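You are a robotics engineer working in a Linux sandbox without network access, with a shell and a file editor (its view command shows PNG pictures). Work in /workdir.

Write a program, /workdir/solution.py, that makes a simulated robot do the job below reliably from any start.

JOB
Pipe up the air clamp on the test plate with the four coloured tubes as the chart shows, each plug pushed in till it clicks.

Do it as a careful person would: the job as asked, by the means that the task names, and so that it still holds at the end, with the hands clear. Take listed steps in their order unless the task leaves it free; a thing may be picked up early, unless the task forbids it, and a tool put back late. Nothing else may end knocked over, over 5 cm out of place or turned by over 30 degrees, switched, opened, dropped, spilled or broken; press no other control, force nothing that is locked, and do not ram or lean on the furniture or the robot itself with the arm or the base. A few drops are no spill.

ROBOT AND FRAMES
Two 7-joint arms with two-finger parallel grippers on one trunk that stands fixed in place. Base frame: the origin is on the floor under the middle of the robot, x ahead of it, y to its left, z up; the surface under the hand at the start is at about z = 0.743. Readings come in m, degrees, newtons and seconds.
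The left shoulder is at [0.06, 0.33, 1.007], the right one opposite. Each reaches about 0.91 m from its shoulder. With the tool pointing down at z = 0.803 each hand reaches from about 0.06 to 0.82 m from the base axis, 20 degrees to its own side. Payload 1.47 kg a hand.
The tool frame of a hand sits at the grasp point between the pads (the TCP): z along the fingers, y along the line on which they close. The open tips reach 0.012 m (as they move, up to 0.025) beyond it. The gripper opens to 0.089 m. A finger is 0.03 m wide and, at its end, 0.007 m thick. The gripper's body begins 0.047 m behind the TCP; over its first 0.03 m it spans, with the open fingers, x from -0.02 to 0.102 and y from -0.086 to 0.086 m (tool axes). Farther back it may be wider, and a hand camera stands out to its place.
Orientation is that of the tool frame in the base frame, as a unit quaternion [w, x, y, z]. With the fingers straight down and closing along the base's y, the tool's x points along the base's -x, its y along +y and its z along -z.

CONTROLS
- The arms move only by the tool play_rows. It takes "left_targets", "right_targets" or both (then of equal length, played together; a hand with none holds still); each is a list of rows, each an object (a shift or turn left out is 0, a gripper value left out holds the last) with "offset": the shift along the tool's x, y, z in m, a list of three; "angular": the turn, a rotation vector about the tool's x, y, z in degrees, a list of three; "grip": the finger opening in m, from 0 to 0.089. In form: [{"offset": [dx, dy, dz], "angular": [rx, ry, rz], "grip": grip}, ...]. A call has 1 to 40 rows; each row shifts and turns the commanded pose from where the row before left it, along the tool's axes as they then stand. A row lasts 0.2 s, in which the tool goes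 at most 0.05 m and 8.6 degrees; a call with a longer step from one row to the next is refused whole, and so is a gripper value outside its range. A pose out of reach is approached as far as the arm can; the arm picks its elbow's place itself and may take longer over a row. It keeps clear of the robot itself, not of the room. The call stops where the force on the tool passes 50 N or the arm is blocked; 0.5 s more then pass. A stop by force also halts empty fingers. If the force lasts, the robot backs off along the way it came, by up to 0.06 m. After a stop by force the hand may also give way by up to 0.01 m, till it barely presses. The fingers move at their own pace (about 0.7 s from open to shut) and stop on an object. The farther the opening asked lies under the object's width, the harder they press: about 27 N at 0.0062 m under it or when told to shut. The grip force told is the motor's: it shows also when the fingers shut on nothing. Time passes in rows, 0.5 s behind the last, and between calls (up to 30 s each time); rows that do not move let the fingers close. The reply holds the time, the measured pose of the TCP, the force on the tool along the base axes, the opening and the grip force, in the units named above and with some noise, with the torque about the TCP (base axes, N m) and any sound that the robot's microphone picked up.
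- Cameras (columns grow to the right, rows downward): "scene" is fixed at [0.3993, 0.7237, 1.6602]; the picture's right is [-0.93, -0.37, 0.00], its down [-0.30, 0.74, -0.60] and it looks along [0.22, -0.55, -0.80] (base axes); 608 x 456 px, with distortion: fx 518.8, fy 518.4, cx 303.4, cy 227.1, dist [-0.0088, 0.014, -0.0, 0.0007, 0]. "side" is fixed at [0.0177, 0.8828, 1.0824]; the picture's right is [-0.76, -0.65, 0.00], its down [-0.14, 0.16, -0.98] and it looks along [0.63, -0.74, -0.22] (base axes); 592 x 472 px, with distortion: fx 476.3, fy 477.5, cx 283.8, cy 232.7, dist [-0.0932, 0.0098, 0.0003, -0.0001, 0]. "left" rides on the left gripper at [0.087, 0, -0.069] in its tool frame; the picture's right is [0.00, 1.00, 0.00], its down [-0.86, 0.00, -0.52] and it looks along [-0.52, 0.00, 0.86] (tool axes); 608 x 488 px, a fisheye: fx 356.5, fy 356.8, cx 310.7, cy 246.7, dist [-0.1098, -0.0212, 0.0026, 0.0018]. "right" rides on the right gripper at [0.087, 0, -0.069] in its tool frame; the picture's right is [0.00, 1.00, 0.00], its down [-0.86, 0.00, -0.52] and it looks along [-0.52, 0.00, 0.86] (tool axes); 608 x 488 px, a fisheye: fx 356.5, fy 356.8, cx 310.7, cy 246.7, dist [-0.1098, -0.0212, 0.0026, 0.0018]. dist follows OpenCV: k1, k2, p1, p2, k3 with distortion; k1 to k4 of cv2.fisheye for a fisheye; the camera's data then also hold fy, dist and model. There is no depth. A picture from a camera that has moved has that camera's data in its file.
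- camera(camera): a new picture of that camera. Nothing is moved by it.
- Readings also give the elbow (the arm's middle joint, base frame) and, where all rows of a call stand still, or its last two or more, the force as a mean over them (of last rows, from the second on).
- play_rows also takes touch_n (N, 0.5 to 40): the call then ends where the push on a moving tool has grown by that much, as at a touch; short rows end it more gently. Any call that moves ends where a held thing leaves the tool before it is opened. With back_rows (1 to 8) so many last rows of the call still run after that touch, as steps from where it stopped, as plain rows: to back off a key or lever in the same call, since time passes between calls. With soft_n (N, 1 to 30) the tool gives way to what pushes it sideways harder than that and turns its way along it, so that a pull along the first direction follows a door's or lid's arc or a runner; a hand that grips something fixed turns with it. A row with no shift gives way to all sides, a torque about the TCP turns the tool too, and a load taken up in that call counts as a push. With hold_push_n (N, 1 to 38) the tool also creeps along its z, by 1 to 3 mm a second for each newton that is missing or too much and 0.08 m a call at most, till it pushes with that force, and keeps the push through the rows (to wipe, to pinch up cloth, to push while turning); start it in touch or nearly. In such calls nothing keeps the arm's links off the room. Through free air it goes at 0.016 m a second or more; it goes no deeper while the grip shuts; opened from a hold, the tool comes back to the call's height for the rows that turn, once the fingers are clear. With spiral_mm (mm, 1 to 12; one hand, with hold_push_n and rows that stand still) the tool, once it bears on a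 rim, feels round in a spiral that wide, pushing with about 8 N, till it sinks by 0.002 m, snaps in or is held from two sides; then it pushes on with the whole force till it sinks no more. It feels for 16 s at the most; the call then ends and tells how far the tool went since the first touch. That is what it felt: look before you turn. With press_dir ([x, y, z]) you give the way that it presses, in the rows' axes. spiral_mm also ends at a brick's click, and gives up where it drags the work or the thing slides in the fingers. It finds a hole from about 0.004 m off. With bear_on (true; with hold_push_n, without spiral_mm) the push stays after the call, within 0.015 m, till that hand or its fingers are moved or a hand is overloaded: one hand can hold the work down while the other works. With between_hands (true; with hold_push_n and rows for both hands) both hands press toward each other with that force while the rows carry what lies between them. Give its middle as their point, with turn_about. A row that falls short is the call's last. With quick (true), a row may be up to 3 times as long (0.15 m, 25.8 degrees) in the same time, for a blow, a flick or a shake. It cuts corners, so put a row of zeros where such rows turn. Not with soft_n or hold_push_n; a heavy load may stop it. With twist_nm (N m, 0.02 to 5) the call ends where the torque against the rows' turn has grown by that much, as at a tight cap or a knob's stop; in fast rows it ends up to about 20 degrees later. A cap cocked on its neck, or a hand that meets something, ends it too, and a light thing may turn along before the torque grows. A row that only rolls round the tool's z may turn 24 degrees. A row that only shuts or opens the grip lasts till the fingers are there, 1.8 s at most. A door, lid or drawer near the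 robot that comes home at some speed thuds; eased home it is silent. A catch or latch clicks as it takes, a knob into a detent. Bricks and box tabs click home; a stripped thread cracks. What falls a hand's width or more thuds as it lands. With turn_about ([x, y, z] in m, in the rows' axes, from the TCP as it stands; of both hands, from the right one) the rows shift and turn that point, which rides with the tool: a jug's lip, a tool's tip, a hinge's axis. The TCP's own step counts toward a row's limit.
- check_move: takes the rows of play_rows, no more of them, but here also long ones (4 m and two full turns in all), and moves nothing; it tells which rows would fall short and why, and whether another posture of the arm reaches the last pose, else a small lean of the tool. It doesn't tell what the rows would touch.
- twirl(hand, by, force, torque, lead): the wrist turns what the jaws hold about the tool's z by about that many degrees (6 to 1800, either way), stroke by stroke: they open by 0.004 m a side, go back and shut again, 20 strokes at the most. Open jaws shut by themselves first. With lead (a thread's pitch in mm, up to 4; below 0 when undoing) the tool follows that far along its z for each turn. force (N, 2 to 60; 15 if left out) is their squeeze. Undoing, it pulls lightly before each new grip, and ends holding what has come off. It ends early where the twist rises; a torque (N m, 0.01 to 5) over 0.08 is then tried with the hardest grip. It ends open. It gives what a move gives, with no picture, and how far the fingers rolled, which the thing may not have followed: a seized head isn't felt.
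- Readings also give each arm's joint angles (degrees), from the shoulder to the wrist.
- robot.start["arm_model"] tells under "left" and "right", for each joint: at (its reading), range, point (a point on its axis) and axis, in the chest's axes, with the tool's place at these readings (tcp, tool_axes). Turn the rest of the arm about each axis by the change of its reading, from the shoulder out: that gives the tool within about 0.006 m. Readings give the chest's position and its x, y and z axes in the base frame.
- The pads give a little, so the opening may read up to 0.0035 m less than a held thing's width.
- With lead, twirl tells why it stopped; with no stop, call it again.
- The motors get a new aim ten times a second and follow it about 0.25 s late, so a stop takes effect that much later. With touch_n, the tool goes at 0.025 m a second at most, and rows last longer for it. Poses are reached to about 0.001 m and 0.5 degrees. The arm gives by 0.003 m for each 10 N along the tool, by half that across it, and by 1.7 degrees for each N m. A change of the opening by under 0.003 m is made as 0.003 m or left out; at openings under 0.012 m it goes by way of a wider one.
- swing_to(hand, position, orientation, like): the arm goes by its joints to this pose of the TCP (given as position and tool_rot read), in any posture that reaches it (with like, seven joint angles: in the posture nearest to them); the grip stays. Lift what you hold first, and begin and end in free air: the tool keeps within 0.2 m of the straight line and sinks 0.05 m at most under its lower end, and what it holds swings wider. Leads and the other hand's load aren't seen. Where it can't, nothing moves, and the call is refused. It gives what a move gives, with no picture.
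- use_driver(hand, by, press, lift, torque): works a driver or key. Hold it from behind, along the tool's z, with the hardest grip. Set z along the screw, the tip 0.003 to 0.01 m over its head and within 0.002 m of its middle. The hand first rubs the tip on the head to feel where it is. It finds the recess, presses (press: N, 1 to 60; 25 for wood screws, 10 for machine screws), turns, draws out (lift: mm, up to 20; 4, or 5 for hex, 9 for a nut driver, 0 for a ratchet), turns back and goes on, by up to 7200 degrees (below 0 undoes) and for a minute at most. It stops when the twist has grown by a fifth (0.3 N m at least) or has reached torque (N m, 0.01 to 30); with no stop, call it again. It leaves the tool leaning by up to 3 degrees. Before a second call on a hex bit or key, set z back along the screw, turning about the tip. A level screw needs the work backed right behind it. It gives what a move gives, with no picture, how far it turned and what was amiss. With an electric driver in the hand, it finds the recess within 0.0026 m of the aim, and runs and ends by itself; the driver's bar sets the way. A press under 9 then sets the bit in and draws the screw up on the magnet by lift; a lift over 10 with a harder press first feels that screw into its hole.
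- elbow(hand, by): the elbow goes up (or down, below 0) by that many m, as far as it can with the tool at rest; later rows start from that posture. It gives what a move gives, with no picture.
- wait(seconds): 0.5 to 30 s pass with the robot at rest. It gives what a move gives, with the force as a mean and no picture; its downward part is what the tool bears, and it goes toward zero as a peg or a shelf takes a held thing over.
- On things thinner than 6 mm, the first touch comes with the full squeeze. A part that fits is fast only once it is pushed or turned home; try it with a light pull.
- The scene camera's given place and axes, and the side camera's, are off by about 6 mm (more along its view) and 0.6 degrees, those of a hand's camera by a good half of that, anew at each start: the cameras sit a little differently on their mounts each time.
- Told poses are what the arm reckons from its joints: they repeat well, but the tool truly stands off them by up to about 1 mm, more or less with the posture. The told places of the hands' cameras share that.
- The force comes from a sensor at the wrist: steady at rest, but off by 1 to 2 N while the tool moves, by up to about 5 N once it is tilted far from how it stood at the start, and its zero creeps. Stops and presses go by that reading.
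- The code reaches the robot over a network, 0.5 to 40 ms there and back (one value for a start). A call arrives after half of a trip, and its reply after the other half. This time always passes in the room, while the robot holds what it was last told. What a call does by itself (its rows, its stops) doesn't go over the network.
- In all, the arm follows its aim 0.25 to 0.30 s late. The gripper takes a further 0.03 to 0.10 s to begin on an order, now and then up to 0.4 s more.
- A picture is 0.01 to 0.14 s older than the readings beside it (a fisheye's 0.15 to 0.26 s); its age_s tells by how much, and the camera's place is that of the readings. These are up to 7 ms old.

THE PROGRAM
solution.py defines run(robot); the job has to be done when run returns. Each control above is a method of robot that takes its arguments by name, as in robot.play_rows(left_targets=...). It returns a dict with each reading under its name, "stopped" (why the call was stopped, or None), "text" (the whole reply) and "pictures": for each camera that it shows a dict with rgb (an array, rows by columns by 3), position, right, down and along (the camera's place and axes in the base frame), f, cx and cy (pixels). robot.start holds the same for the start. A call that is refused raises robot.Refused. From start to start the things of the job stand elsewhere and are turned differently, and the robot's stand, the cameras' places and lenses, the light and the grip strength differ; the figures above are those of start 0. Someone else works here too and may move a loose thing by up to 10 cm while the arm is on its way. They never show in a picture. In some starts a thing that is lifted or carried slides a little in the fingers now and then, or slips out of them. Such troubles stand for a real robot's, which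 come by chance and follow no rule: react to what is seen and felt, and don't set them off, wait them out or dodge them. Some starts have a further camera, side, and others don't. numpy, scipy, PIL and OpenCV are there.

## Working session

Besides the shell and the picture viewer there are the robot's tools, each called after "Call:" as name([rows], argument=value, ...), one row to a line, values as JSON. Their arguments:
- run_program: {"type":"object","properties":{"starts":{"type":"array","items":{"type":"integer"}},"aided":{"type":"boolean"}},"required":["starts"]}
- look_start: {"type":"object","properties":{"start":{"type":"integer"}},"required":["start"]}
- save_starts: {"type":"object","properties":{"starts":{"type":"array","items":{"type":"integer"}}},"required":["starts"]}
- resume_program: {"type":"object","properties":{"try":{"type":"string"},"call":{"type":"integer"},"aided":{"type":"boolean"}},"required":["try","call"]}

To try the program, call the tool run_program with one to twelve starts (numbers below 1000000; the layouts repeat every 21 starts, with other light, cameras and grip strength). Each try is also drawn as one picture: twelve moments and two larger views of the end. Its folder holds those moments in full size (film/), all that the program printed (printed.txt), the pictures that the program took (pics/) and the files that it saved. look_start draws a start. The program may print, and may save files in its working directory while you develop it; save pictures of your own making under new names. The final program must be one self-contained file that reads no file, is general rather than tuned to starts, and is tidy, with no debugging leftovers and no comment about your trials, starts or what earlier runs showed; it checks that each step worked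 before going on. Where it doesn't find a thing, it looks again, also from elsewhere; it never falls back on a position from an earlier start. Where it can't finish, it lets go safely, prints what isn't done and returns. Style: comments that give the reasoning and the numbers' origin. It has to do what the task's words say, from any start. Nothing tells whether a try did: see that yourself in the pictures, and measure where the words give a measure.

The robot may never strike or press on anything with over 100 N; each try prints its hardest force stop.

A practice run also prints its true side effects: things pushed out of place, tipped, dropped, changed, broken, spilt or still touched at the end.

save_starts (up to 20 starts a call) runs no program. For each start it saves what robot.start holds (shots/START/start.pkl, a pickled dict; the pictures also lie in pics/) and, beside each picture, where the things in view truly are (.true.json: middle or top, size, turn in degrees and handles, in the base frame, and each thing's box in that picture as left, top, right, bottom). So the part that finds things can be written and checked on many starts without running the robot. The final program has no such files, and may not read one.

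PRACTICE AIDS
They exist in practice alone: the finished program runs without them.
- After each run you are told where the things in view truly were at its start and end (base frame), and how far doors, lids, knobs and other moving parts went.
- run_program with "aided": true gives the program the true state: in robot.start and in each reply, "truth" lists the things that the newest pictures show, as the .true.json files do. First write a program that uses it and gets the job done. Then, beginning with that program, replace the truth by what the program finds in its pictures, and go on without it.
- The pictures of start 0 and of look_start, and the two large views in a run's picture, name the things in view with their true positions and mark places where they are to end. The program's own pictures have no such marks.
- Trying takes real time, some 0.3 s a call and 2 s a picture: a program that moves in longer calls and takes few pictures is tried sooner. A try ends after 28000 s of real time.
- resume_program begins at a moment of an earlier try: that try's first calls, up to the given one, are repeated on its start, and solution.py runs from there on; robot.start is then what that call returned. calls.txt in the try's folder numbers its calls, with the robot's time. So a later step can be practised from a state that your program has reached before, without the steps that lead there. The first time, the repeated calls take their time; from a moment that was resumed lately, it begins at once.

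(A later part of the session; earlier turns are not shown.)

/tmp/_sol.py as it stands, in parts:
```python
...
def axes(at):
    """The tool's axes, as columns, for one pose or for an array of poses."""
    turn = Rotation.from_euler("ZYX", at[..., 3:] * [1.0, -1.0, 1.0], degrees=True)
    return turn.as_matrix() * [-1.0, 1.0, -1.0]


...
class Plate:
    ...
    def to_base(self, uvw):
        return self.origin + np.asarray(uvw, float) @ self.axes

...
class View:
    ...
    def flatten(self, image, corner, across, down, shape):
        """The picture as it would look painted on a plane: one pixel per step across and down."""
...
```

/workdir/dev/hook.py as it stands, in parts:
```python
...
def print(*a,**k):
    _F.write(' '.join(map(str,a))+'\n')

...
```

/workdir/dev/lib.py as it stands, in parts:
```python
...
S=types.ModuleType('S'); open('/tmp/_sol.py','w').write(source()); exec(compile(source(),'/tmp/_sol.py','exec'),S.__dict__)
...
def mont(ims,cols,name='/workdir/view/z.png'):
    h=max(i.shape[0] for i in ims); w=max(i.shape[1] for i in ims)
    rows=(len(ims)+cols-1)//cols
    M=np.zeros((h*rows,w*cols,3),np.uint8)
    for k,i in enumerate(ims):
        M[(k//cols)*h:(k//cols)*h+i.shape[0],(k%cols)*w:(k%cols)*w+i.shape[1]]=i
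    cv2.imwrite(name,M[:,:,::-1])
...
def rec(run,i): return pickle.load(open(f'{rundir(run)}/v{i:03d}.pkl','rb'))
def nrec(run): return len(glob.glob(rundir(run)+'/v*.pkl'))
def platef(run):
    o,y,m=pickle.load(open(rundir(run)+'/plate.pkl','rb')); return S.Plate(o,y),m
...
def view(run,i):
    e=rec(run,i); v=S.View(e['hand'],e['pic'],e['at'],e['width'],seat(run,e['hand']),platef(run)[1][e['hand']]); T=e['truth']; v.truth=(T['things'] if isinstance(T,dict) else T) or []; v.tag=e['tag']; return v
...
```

Call:
run_program(starts=[252,253,254,255,256,257,258,259,260,261,262,263], aided=true)

```text
start 252: the program ran to its end; ended at 14 s after 21 calls; force stops 0; side effects: none; picture: runs/031_start252/film.png
truly, at the start (base frame, m): yellow air tube middle [0.646, -0.219, 0.753]; yellow plug middle [0.553, -0.091, 0.752], turned 27.0 degrees; yellow plug middle [0.736, -0.349, 0.752], turned -138.0 degrees; blue air tube middle [0.692, 0.156, 0.75]; blue plug middle [0.685, 0.318, 0.752], turned -1.0 degrees; blue plug middle [0.677, -0.005, 0.752], turned 178.0 degrees; red air tube middle [0.621, -0.145, 0.75]; red plug middle [0.62, 0.087, 0.752], turned 0.0 degrees; red plug middle [0.597, -0.376, 0.752], turned 5.0 degrees; green air tube middle [0.654, 0.336, 0.75]; green plug middle [0.639, 0.493, 0.752], turned 2.0 degrees; green plug middle [0.645, 0.179, 0.752], turned -180.0 degrees
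truly, at the end (base frame, m): yellow air tube middle [0.646, -0.219, 0.753]; yellow plug middle [0.553, -0.091, 0.752], turned 27.0 degrees; yellow plug middle [0.736, -0.349, 0.752], turned -138.0 degrees; blue air tube middle [0.692, 0.156, 0.75]; blue plug middle [0.685, 0.318, 0.752], turned -1.0 degrees; blue plug middle [0.677, -0.005, 0.752], turned 178.0 degrees; red air tube middle [0.621, -0.145, 0.75]; red plug middle [0.62, 0.087, 0.752], turned 0.0 degrees; red plug middle [0.597, -0.376, 0.752], turned 5.0 degrees; green air tube middle [0.654, 0.336, 0.75]; green plug middle [0.639, 0.493, 0.752], turned 2.0 degrees; green plug middle [0.645, 0.179, 0.752], turned -180.0 degrees; piping chart middle [0.949, -0.025, 0.873], turned -92.0 degrees

start 253: the program ran to its end; ended at 14 s after 21 calls; force stops 0; side effects: none; picture: runs/031_start253/film.png
truly, at the start (base frame, m): yellow air tube middle [0.504, -0.222, 0.75]; yellow plug middle [0.499, -0.065, 0.752], turned -1.0 degrees; yellow plug middle [0.487, -0.379, 0.752], turned 177.0 degrees; blue air tube middle [0.582, 0.233, 0.753]; blue plug middle [0.51, 0.378, 0.752], turned 24.0 degrees; blue plug middle [0.626, 0.078, 0.752], turned -161.0 degrees; red air tube middle [0.615, -0.213, 0.75]; red plug middle [0.564, 0.014, 0.752], turned 12.0 degrees; red plug middle [0.643, -0.443, 0.752], turned -175.0 degrees; green air tube middle [0.568, 0.234, 0.75]; green plug middle [0.619, 0.384, 0.752], turned -27.0 degrees; green plug middle [0.521, 0.083, 0.752], turned 171.0 degrees; piping chart middle [0.926, 0.09, 0.873], turned -92.0 degrees
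truly, at the end (base frame, m): yellow air tube middle [0.504, -0.222, 0.75]; yellow plug middle [0.499, -0.065, 0.752], turned -1.0 degrees; yellow plug middle [0.487, -0.379, 0.752], turned 177.0 degrees; blue air tube middle [0.582, 0.233, 0.753]; blue plug middle [0.51, 0.378, 0.752], turned 24.0 degrees; blue plug middle [0.626, 0.078, 0.752], turned -161.0 degrees; red air tube middle [0.615, -0.213, 0.75]; red plug middle [0.564, 0.014, 0.752], turned 12.0 degrees; red plug middle [0.643, -0.443, 0.752], turned -175.0 degrees; green air tube middle [0.568, 0.234, 0.75]; green plug middle [0.619, 0.384, 0.752], turned -27.0 degrees; green plug middle [0.521, 0.083, 0.752], turned 171.0 degrees; piping chart middle [0.926, 0.09, 0.873], turned -92.0 degrees

start 254: the program ran to its end; ended at 15 s after 21 calls; force stops 0; side effects: none; picture: runs/031_start254/film.png
truly, at the start (base frame, m): yellow air tube middle [0.497, -0.234, 0.75]; yellow plug middle [0.486, -0.077, 0.752], turned 1.0 degrees; yellow plug middle [0.484, -0.391, 0.752], turned 179.0 degrees; blue air tube middle [0.555, 0.042, 0.75]; blue plug middle [0.547, 0.204, 0.752], turned 0.0 degrees; blue plug middle [0.542, -0.12, 0.752], turned 179.0 degrees; red air tube middle [0.627, -0.112, 0.75]; red plug middle [0.613, 0.12, 0.753], turned 7.0 degrees; red plug middle [0.618, -0.344, 0.753], turned 174.0 degrees; green air tube middle [0.58, 0.102, 0.75]; green plug middle [0.575, 0.26, 0.752], turned -3.0 degrees; green plug middle [0.573, -0.056, 0.752], turned -177.0 degrees
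truly, at the end (base frame, m): yellow air tube middle [0.497, -0.234, 0.75]; yellow plug middle [0.486, -0.077, 0.752], turned 1.0 degrees; yellow plug middle [0.484, -0.391, 0.752], turned 179.0 degrees; blue air tube middle [0.555, 0.042, 0.75]; blue plug middle [0.547, 0.204, 0.752], turned 0.0 degrees; blue plug middle [0.542, -0.12, 0.752], turned 179.0 degrees; red air tube middle [0.627, -0.112, 0.75]; red plug middle [0.613, 0.12, 0.753], turned 7.0 degrees; red plug middle [0.618, -0.344, 0.753], turned 174.0 degrees; green air tube middle [0.58, 0.102, 0.75]; green plug middle [0.575, 0.26, 0.752], turned -3.0 degrees; green plug middle [0.573, -0.056, 0.752], turned -177.0 degrees; piping chart middle [0.879, -0.1, 0.873], turned -89.0 degrees

start 255: the program ran to its end; ended at 14 s after 21 calls; force stops 0; side effects: none; picture: runs/031_start255/film.png
truly, at the start (base frame, m): yellow air tube middle [0.52, -0.118, 0.753]; yellow plug middle [0.531, 0.039, 0.752], turned -9.0 degrees; yellow plug middle [0.496, -0.274, 0.752], turned 177.0 degrees; blue air tube middle [0.603, 0.178, 0.75]; blue plug middle [0.584, 0.339, 0.752], turned 4.0 degrees; blue plug middle [0.599, 0.016, 0.752], turned -180.0 degrees; red air tube middle [0.543, -0.194, 0.75]; red plug middle [0.473, 0.027, 0.752], turned 19.0 degrees; red plug middle [0.583, -0.422, 0.752], turned -171.0 degrees; green air tube middle [0.626, 0.265, 0.753]; green plug middle [0.658, 0.418, 0.752], turned -14.0 degrees; green plug middle [0.56, 0.124, 0.753], turned 160.0 degrees
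truly, at the end (base frame, m): yellow air tube middle [0.52, -0.118, 0.753]; yellow plug middle [0.531, 0.039, 0.752], turned -9.0 degrees; yellow plug middle [0.496, -0.274, 0.752], turned 177.0 degrees; blue air tube middle [0.603, 0.178, 0.75]; blue plug middle [0.584, 0.339, 0.752], turned 4.0 degrees; blue plug middle [0.599, 0.016, 0.752], turned -180.0 degrees; red air tube middle [0.543, -0.194, 0.75]; red plug middle [0.473, 0.027, 0.752], turned 19.0 degrees; red plug middle [0.583, -0.422, 0.752], turned -171.0 degrees; green air tube middle [0.626, 0.265, 0.753]; green plug middle [0.658, 0.418, 0.752], turned -14.0 degrees; green plug middle [0.56, 0.124, 0.753], turned 160.0 degrees; piping chart middle [0.904, -0.016, 0.873], turned -90.0 degrees

start 256: the program ran to its end; ended at 14 s after 21 calls; force stops 0; side effects: none; picture: runs/031_start256/film.png
truly, at the start (base frame, m): yellow air tube middle [0.65, -0.177, 0.75]; yellow plug middle [0.638, -0.02, 0.752], turned 1.0 degrees; yellow plug middle [0.638, -0.334, 0.752], turned 179.0 degrees; blue air tube middle [0.639, 0.119, 0.755]; blue plug middle [0.802, 0.123, 0.753], turned -95.0 degrees; blue plug middle [0.476, 0.123, 0.747], turned 104.0 degrees; red air tube middle [0.58, -0.197, 0.75]; red plug middle [0.599, 0.035, 0.752], turned -6.0 degrees; red plug middle [0.538, -0.425, 0.752], turned 168.0 degrees; green air tube middle [0.566, 0.282, 0.75]; green plug middle [0.519, 0.432, 0.752], turned 12.0 degrees; green plug middle [0.598, 0.127, 0.752], turned -163.0 degrees
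truly, at the end (base frame, m): yellow air tube middle [0.65, -0.177, 0.75]; yellow plug middle [0.638, -0.02, 0.752], turned 1.0 degrees; yellow plug middle [0.638, -0.334, 0.752], turned 179.0 degrees; blue air tube middle [0.639, 0.119, 0.755]; blue plug middle [0.802, 0.123, 0.753], turned -95.0 degrees; blue plug middle [0.476, 0.123, 0.747], turned 104.0 degrees; red air tube middle [0.58, -0.197, 0.75]; red plug middle [0.599, 0.035, 0.752], turned -6.0 degrees; red plug middle [0.538, -0.425, 0.752], turned 168.0 degrees; green air tube middle [0.566, 0.282, 0.75]; green plug middle [0.519, 0.432, 0.752], turned 12.0 degrees; green plug middle [0.598, 0.127, 0.752], turned -163.0 degrees; piping chart middle [0.932, 0.036, 0.873], turned -93.0 degrees

start 257: the program ran to its end; ended at 14 s after 21 calls; force stops 0; side effects: none; picture: runs/031_start257/film.png
truly, at the start (base frame, m): yellow air tube middle [0.59, -0.149, 0.75]; yellow plug middle [0.592, 0.008, 0.752], turned -4.0 degrees; yellow plug middle [0.565, -0.304, 0.752], turned 174.0 degrees; blue air tube middle [0.737, 0.323, 0.75]; blue plug middle [0.85, 0.439, 0.747], turned 135.0 degrees; blue plug middle [0.637, 0.194, 0.753], turned -48.0 degrees; red air tube middle [0.616, -0.123, 0.75]; red plug middle [0.611, 0.109, 0.752], turned 0.0 degrees; red plug middle [0.597, -0.354, 0.752], turned 173.0 degrees; green air tube middle [0.653, 0.373, 0.751]; green plug middle [0.699, 0.523, 0.753], turned 167.0 degrees; green plug middle [0.634, 0.218, 0.752], turned -11.0 degrees
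truly, at the end (base frame, m): yellow air tube middle [0.59, -0.149, 0.75]; yellow plug middle [0.592, 0.008, 0.752], turned -4.0 degrees; yellow plug middle [0.565, -0.304, 0.752], turned 174.0 degrees; blue air tube middle [0.737, 0.323, 0.75]; blue plug middle [0.85, 0.439, 0.747], turned 135.0 degrees; blue plug middle [0.637, 0.194, 0.753], turned -48.0 degrees; red air tube middle [0.616, -0.123, 0.75]; red plug middle [0.611, 0.109, 0.752], turned 0.0 degrees; red plug middle [0.597, -0.354, 0.752], turned 173.0 degrees; green air tube middle [0.653, 0.373, 0.751]; green plug middle [0.699, 0.523, 0.753], turned 167.0 degrees; green plug middle [0.634, 0.218, 0.752], turned -11.0 degrees; piping chart middle [0.953, 0.129, 0.873], turned -90.0 degrees

start 258: the program ran to its end; ended at 14 s after 21 calls; force stops 0; side effects: none; picture: runs/031_start258/film.png
truly, at the start (base frame, m): yellow air tube middle [0.55, -0.126, 0.75]; yellow plug middle [0.573, 0.028, 0.752], turned -9.0 degrees; yellow plug middle [0.496, -0.273, 0.752], turned 161.0 degrees; blue air tube middle [0.573, 0.257, 0.752]; blue plug middle [0.621, 0.412, 0.753], turned -158.0 degrees; blue plug middle [0.512, 0.106, 0.752], turned -17.0 degrees; red air tube middle [0.631, -0.145, 0.75]; red plug middle [0.61, 0.087, 0.752], turned 2.0 degrees; red plug middle [0.636, -0.377, 0.752], turned 172.0 degrees; green air tube middle [0.591, 0.312, 0.75]; green plug middle [0.56, 0.466, 0.752], turned 7.0 degrees; green plug middle [0.599, 0.156, 0.752], turned -174.0 degrees
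truly, at the end (base frame, m): yellow air tube middle [0.55, -0.126, 0.75]; yellow plug middle [0.573, 0.028, 0.752], turned -9.0 degrees; yellow plug middle [0.496, -0.273, 0.752], turned 161.0 degrees; blue air tube middle [0.573, 0.257, 0.752]; blue plug middle [0.621, 0.412, 0.753], turned -158.0 degrees; blue plug middle [0.512, 0.106, 0.752], turned -17.0 degrees; red air tube middle [0.631, -0.145, 0.75]; red plug middle [0.61, 0.087, 0.752], turned 2.0 degrees; red plug middle [0.636, -0.377, 0.752], turned 172.0 degrees; green air tube middle [0.591, 0.312, 0.75]; green plug middle [0.56, 0.466, 0.752], turned 7.0 degrees; green plug middle [0.599, 0.156, 0.752], turned -174.0 degrees; piping chart middle [0.919, 0.085, 0.873], turned -91.0 degrees

start 259: the program ran to its end; ended at 15 s after 21 calls; force stops 0; side effects: none; picture: runs/031_start259/film.png
truly, at the start (base frame, m): yellow air tube middle [0.527, -0.246, 0.75]; yellow plug middle [0.533, -0.089, 0.752], turned -5.0 degrees; yellow plug middle [0.498, -0.4, 0.752], turned 173.0 degrees; blue air tube middle [0.591, 0.155, 0.75]; blue plug middle [0.634, 0.311, 0.752], turned -19.0 degrees; blue plug middle [0.526, 0.006, 0.753], turned 151.0 degrees; red air tube middle [0.611, -0.124, 0.75]; red plug middle [0.625, 0.107, 0.752], turned -5.0 degrees; red plug middle [0.573, -0.353, 0.752], turned 169.0 degrees; green air tube middle [0.546, 0.195, 0.751]; green plug middle [0.505, 0.347, 0.752], turned -168.0 degrees; green plug middle [0.565, 0.039, 0.753], turned -16.0 degrees
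truly, at the end (base frame, m): yellow air tube middle [0.527, -0.246, 0.75]; yellow plug middle [0.533, -0.089, 0.752], turned -5.0 degrees; yellow plug middle [0.498, -0.4, 0.752], turned 173.0 degrees; blue air tube middle [0.591, 0.155, 0.75]; blue plug middle [0.634, 0.311, 0.752], turned -19.0 degrees; blue plug middle [0.526, 0.006, 0.753], turned 151.0 degrees; red air tube middle [0.611, -0.124, 0.75]; red plug middle [0.625, 0.107, 0.752], turned -5.0 degrees; red plug middle [0.573, -0.353, 0.752], turned 169.0 degrees; green air tube middle [0.546, 0.195, 0.751]; green plug middle [0.505, 0.347, 0.752], turned -168.0 degrees; green plug middle [0.565, 0.039, 0.753], turned -16.0 degrees; piping chart middle [0.912, -0.097, 0.873], turned -95.0 degrees

start 260: the program ran to its end; ended at 15 s after 21 calls; force stops 0; side effects: none; picture: runs/031_start260/film.png
truly, at the start (base frame, m): yellow air tube middle [0.557, -0.188, 0.753]; yellow plug middle [0.49, -0.044, 0.752], turned 18.0 degrees; yellow plug middle [0.616, -0.334, 0.752], turned -150.0 degrees; blue air tube middle [0.536, 0.297, 0.75]; blue plug middle [0.515, 0.458, 0.752], turned 4.0 degrees; blue plug middle [0.534, 0.135, 0.752], turned -178.0 degrees; red air tube middle [0.556, -0.159, 0.75]; red plug middle [0.577, 0.072, 0.752], turned -2.0 degrees; red plug middle [0.511, -0.386, 0.752], turned 172.0 degrees; green air tube middle [0.629, 0.288, 0.75]; green plug middle [0.624, 0.445, 0.752], turned -2.0 degrees; green plug middle [0.612, 0.132, 0.752], turned 177.0 degrees
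truly, at the end (base frame, m): yellow air tube middle [0.557, -0.188, 0.753]; yellow plug middle [0.49, -0.044, 0.752], turned 18.0 degrees; yellow plug middle [0.616, -0.334, 0.752], turned -150.0 degrees; blue air tube middle [0.536, 0.297, 0.75]; blue plug middle [0.515, 0.458, 0.752], turned 4.0 degrees; blue plug middle [0.534, 0.135, 0.752], turned -178.0 degrees; red air tube middle [0.556, -0.159, 0.75]; red plug middle [0.577, 0.072, 0.752], turned -2.0 degrees; red plug middle [0.511, -0.386, 0.752], turned 172.0 degrees; green air tube middle [0.629, 0.288, 0.75]; green plug middle [0.624, 0.445, 0.752], turned -2.0 degrees; green plug middle [0.612, 0.132, 0.752], turned 177.0 degrees; piping chart middle [0.92, -0.04, 0.873], turned -87.0 degrees

start 261: the program ran to its end; ended at 15 s after 21 calls; force stops 0; side effects: none; picture: runs/031_start261/film.png
truly, at the start (base frame, m): yellow air tube middle [0.67, -0.353, 0.75]; yellow plug middle [0.661, -0.196, 0.752], turned 0.0 degrees; yellow plug middle [0.655, -0.51, 0.752], turned 178.0 degrees; blue air tube middle [0.599, -0.044, 0.75]; blue plug middle [0.595, 0.118, 0.752], turned -2.0 degrees; blue plug middle [0.579, -0.205, 0.752], turned 176.0 degrees; red air tube middle [0.651, -0.349, 0.75]; red plug middle [0.639, -0.117, 0.752], turned 2.0 degrees; red plug middle [0.64, -0.581, 0.752], turned 176.0 degrees; green air tube middle [0.611, 0.154, 0.75]; green plug middle [0.574, 0.307, 0.752], turned 10.0 degrees; green plug middle [0.625, -0.003, 0.752], turned -172.0 degrees
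truly, at the end (base frame, m): yellow air tube middle [0.67, -0.353, 0.75]; yellow plug middle [0.661, -0.196, 0.752], turned 0.0 degrees; yellow plug middle [0.655, -0.51, 0.752], turned 178.0 degrees; blue air tube middle [0.599, -0.044, 0.75]; blue plug middle [0.595, 0.118, 0.752], turned -2.0 degrees; blue plug middle [0.579, -0.205, 0.752], turned 176.0 degrees; red air tube middle [0.651, -0.349, 0.75]; red plug middle [0.639, -0.117, 0.752], turned 2.0 degrees; red plug middle [0.64, -0.581, 0.752], turned 176.0 degrees; green air tube middle [0.611, 0.154, 0.75]; green plug middle [0.574, 0.307, 0.752], turned 10.0 degrees; green plug middle [0.625, -0.003, 0.752], turned -172.0 degrees; piping chart middle [0.964, -0.118, 0.873], turned -94.0 degrees

start 262: the program ran to its end; ended at 15 s after 21 calls; force stops 0; side effects: none; picture: runs/031_start262/film.png
truly, at the start (base frame, m): yellow air tube middle [0.466, -0.292, 0.75]; yellow plug middle [0.477, -0.136, 0.752], turned -7.0 degrees; yellow plug middle [0.433, -0.446, 0.752], turned 171.0 degrees; blue air tube middle [0.429, 0.226, 0.752]; blue plug middle [0.272, 0.191, 0.734], turned -91.0 degrees; blue plug middle [0.584, 0.277, 0.753], turned 111.0 degrees; red air tube middle [0.511, -0.092, 0.75]; red plug middle [0.492, 0.14, 0.752], turned 3.0 degrees; red plug middle [0.515, -0.324, 0.752], turned -178.0 degrees; green air tube middle [0.587, 0.104, 0.75]; green plug middle [0.546, 0.255, 0.752], turned 13.0 degrees; green plug middle [0.599, -0.052, 0.752], turned -174.0 degrees
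truly, at the end (base frame, m): yellow air tube middle [0.466, -0.292, 0.75]; yellow plug middle [0.477, -0.136, 0.752], turned -7.0 degrees; yellow plug middle [0.433, -0.446, 0.752], turned 171.0 degrees; blue air tube middle [0.429, 0.226, 0.752]; blue plug middle [0.272, 0.191, 0.734], turned -91.0 degrees; blue plug middle [0.584, 0.277, 0.753], turned 111.0 degrees; red air tube middle [0.511, -0.092, 0.75]; red plug middle [0.492, 0.14, 0.752], turned 3.0 degrees; red plug middle [0.515, -0.324, 0.752], turned -178.0 degrees; green air tube middle [0.587, 0.104, 0.75]; green plug middle [0.546, 0.255, 0.752], turned 13.0 degrees; green plug middle [0.599, -0.052, 0.752], turned -174.0 degrees; piping chart middle [0.846, -0.097, 0.873], turned -91.0 degrees

start 263: the program ran to its end; ended at 14 s after 21 calls; force stops 0; side effects: none; picture: runs/031_start263/film.png
truly, at the start (base frame, m): yellow air tube middle [0.473, -0.287, 0.75]; yellow plug middle [0.457, -0.131, 0.752], turned 3.0 degrees; yellow plug middle [0.467, -0.444, 0.752], turned -179.0 degrees; blue air tube middle [0.567, 0.214, 0.75]; blue plug middle [0.557, 0.376, 0.752], turned 0.0 degrees; blue plug middle [0.553, 0.053, 0.752], turned 178.0 degrees; red air tube middle [0.513, -0.238, 0.75]; red plug middle [0.496, -0.006, 0.752], turned 3.0 degrees; red plug middle [0.505, -0.469, 0.752], turned 176.0 degrees; green air tube middle [0.491, 0.131, 0.75]; green plug middle [0.502, 0.288, 0.752], turned -8.0 degrees; green plug middle [0.457, -0.022, 0.752], turned 171.0 degrees; piping chart middle [0.869, -0.082, 0.873], turned -88.0 degrees
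truly, at the end (base frame, m): yellow air tube middle [0.473, -0.287, 0.75]; yellow plug middle [0.457, -0.131, 0.752], turned 3.0 degrees; yellow plug middle [0.467, -0.444, 0.752], turned -179.0 degrees; blue air tube middle [0.567, 0.214, 0.75]; blue plug middle [0.557, 0.376, 0.752], turned 0.0 degrees; blue plug middle [0.553, 0.053, 0.752], turned 178.0 degrees; red air tube middle [0.513, -0.238, 0.75]; red plug middle [0.496, -0.006, 0.752], turned 3.0 degrees; red plug middle [0.505, -0.469, 0.752], turned 176.0 degrees; green air tube middle [0.491, 0.131, 0.75]; green plug middle [0.502, 0.288, 0.752], turned -8.0 degrees; green plug middle [0.457, -0.022, 0.752], turned 171.0 degrees; piping chart middle [0.869, -0.082, 0.873], turned -88.0 degrees
```

```bash
cd /workdir/dev && python3 - <<'E'
from lib import *
ims=[]
for s in (252,257,262):
    n=nrec(s)
    for i in range(n-4,n): ims.append(cv2.resize(rec(s,i)['pic']['rgb'],None,fx=0.75,fy=0.75,interpolation=cv2.INTER_AREA))
mont(ims,4)
E
```

```text
(no output)
```

View /workdir/view/z.png

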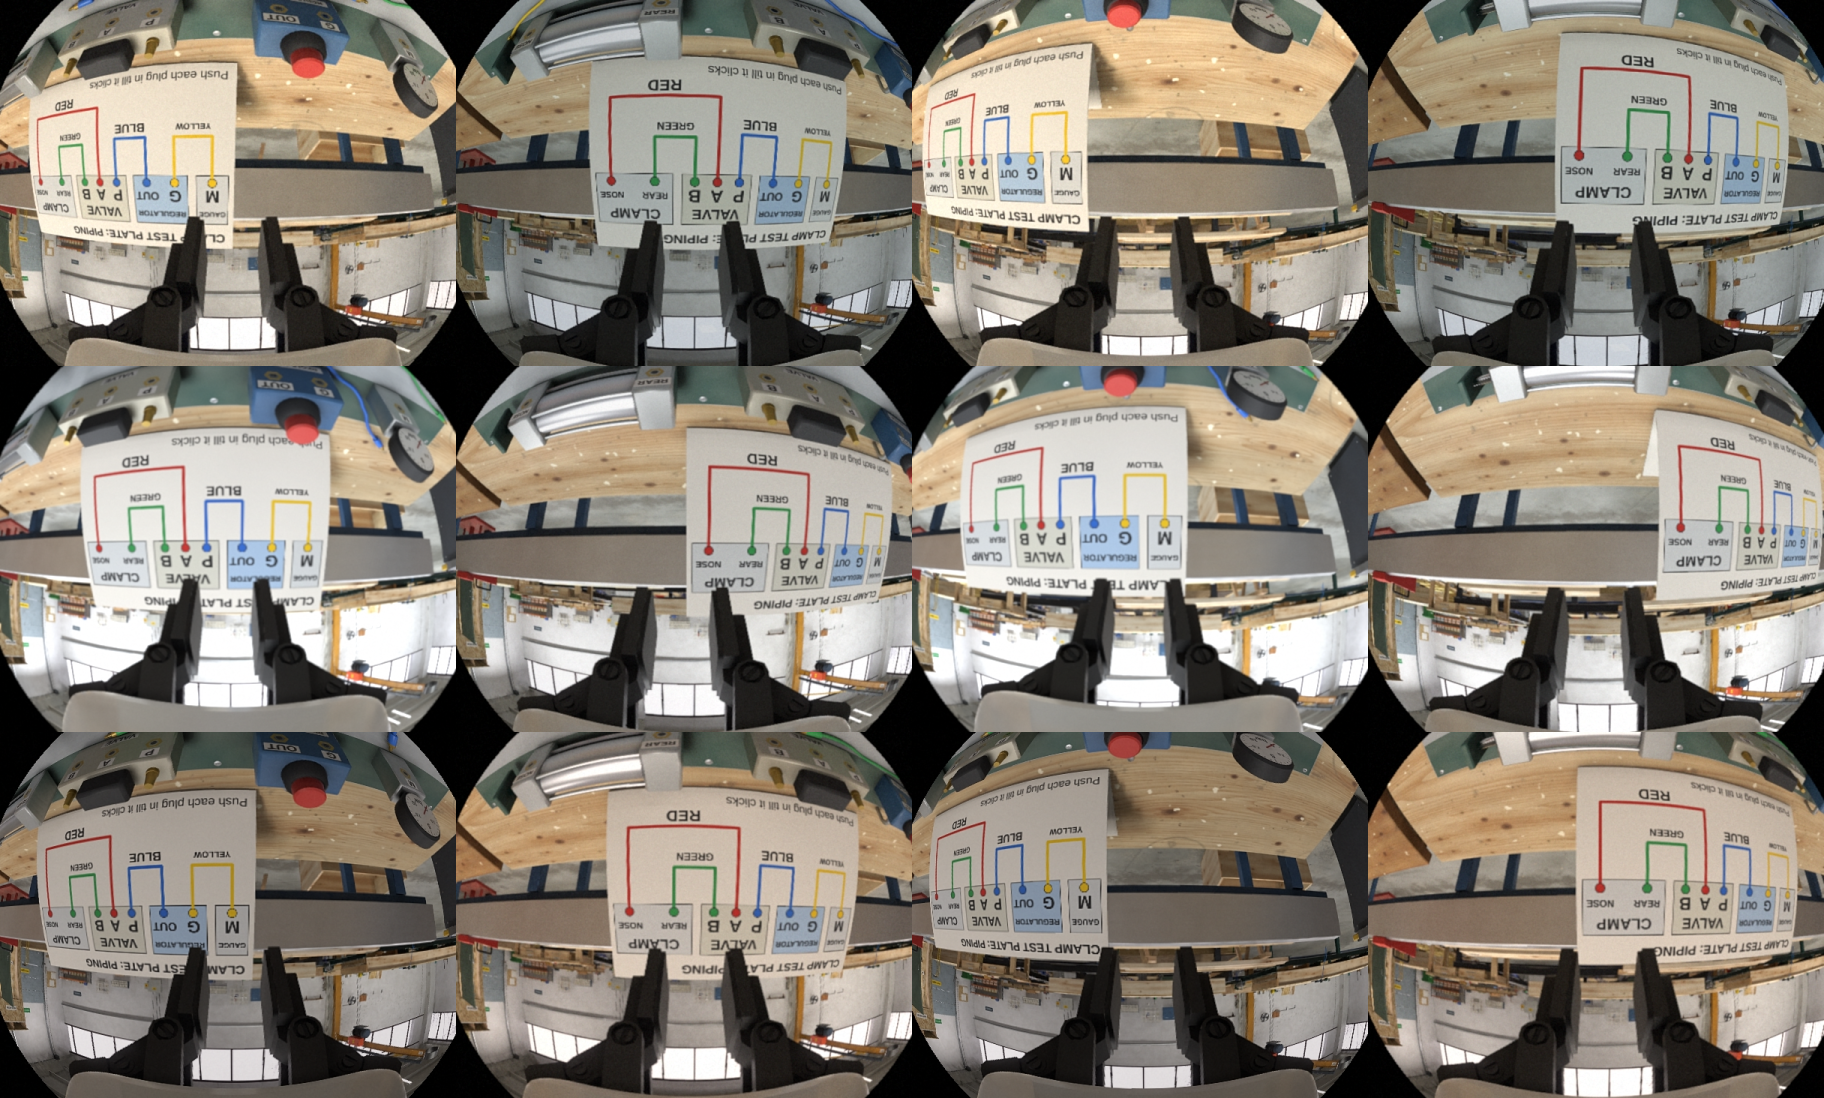

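```bash
cd /workdir/dev && cat > ch.py <<'E'
from lib import *
import collections
UP=S.UP
def lines(view,plate,dbg=None):
    rgb=view.flatten(view.rgb.astype(np.float32),plate.to_base([0.22,0.42,0.16]),-0.001*plate.axes[1],-0.002*UP,(80,840))
    log=np.log(cv2.blur(rgb,(3,3))+20.0)
    left,right=np.roll(log,8,1),np.roll(log,-8,1)
    ink=(left+right)/2-log
    tint=ink.mean(2,keepdims=True)-ink
    depth=np.linalg.norm(tint,axis=2)
    even=np.abs(left-right).max(2)
    return rgb,ink,tint,depth,even
if __name__=='__main__':
    ims=[];H=[]
    for s in range(252,264):
        n=nrec(s); plate=platef(s)[0]
        for i in range(n-4,n-2):
            rgb,ink,tint,depth,even=lines(view(s,i),plate)
            pk=(depth==cv2.dilate(depth,np.ones((1,11),np.uint8)))&(depth>0.08)&(even<0.12)&(ink.mean(2)>0)
            im=rgb.clip(0,255).astype(np.uint8); im2=im.copy(); im2[pk]=(255,0,255)
            ims.append(np.hstack([im,im2]))
            hue=np.degrees(np.arctan2(np.sqrt(3)*(tint[...,1]-tint[...,2]),2*tint[...,0]-tint[...,1]-tint[...,2]))
            H.append(np.c_[hue[pk],depth[pk]])
    mont(ims[:14],1)
    H=np.vstack(H); 
    h,_,_=np.histogram2d(H[:,0],H[:,1],[np.arange(-180,181,10),[0.08,0.12,0.16,0.2,0.3,0.4,0.6,2]])
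    for a,r in zip(np.arange(-180,181,10),h.astype(int)): print(a,r)
E
python3 ch.py
```

```text
-180 [0 0 0 0 0 0 0]
-170 [3 0 0 0 0 0 0]
-160 [2 1 0 2 2 2 0]
-150 [   8   12    9   40  212 1214  326]
-140 [ 8  5  7 16  6  0  0]
-130 [0 0 0 0 0 0 0]
-120 [0 0 0 0 0 0 0]
-110 [0 0 0 0 0 0 0]
-100 [0 0 0 0 0 0 0]
-90 [0 0 0 0 0 0 0]
-80 [0 0 0 0 0 0 0]
-70 [0 0 0 0 0 0 0]
-60 [0 0 0 0 0 0 0]
-50 [0 0 0 0 0 0 0]
-40 [0 0 0 0 0 0 0]
-30 [0 0 0 0 0 0 0]
-20 [0 0 0 0 0 0 0]
-10 [11 12 16  8  2 13 50]
0 [  27   23   59  163  318 1456  996]
10 [1 0 1 0 0 0 0]
20 [ 6  1  3 12  0  0  0]
30 [29 14  5 20  0  0  0]
40 [  9  10  15 112  79  48  97]
50 [  1   0   0  36 162 476 794]
60 [0 0 0 0 0 0 0]
70 [0 0 0 0 0 0 0]
80 [0 0 0 0 0 0 0]
90 [0 0 0 0 0 0 0]
100 [0 0 0 0 0 0 0]
110 [1 0 0 0 0 0 0]
120 [ 2  0 18 62  2  0  0]
130 [  8  30  33 381 657 295   0]
140 [  2   1   2   8  36 132   0]
150 [0 0 0 0 0 0 0]
160 [0 0 0 0 0 0 0]
170 [0 0 0 0 0 0 0]
```

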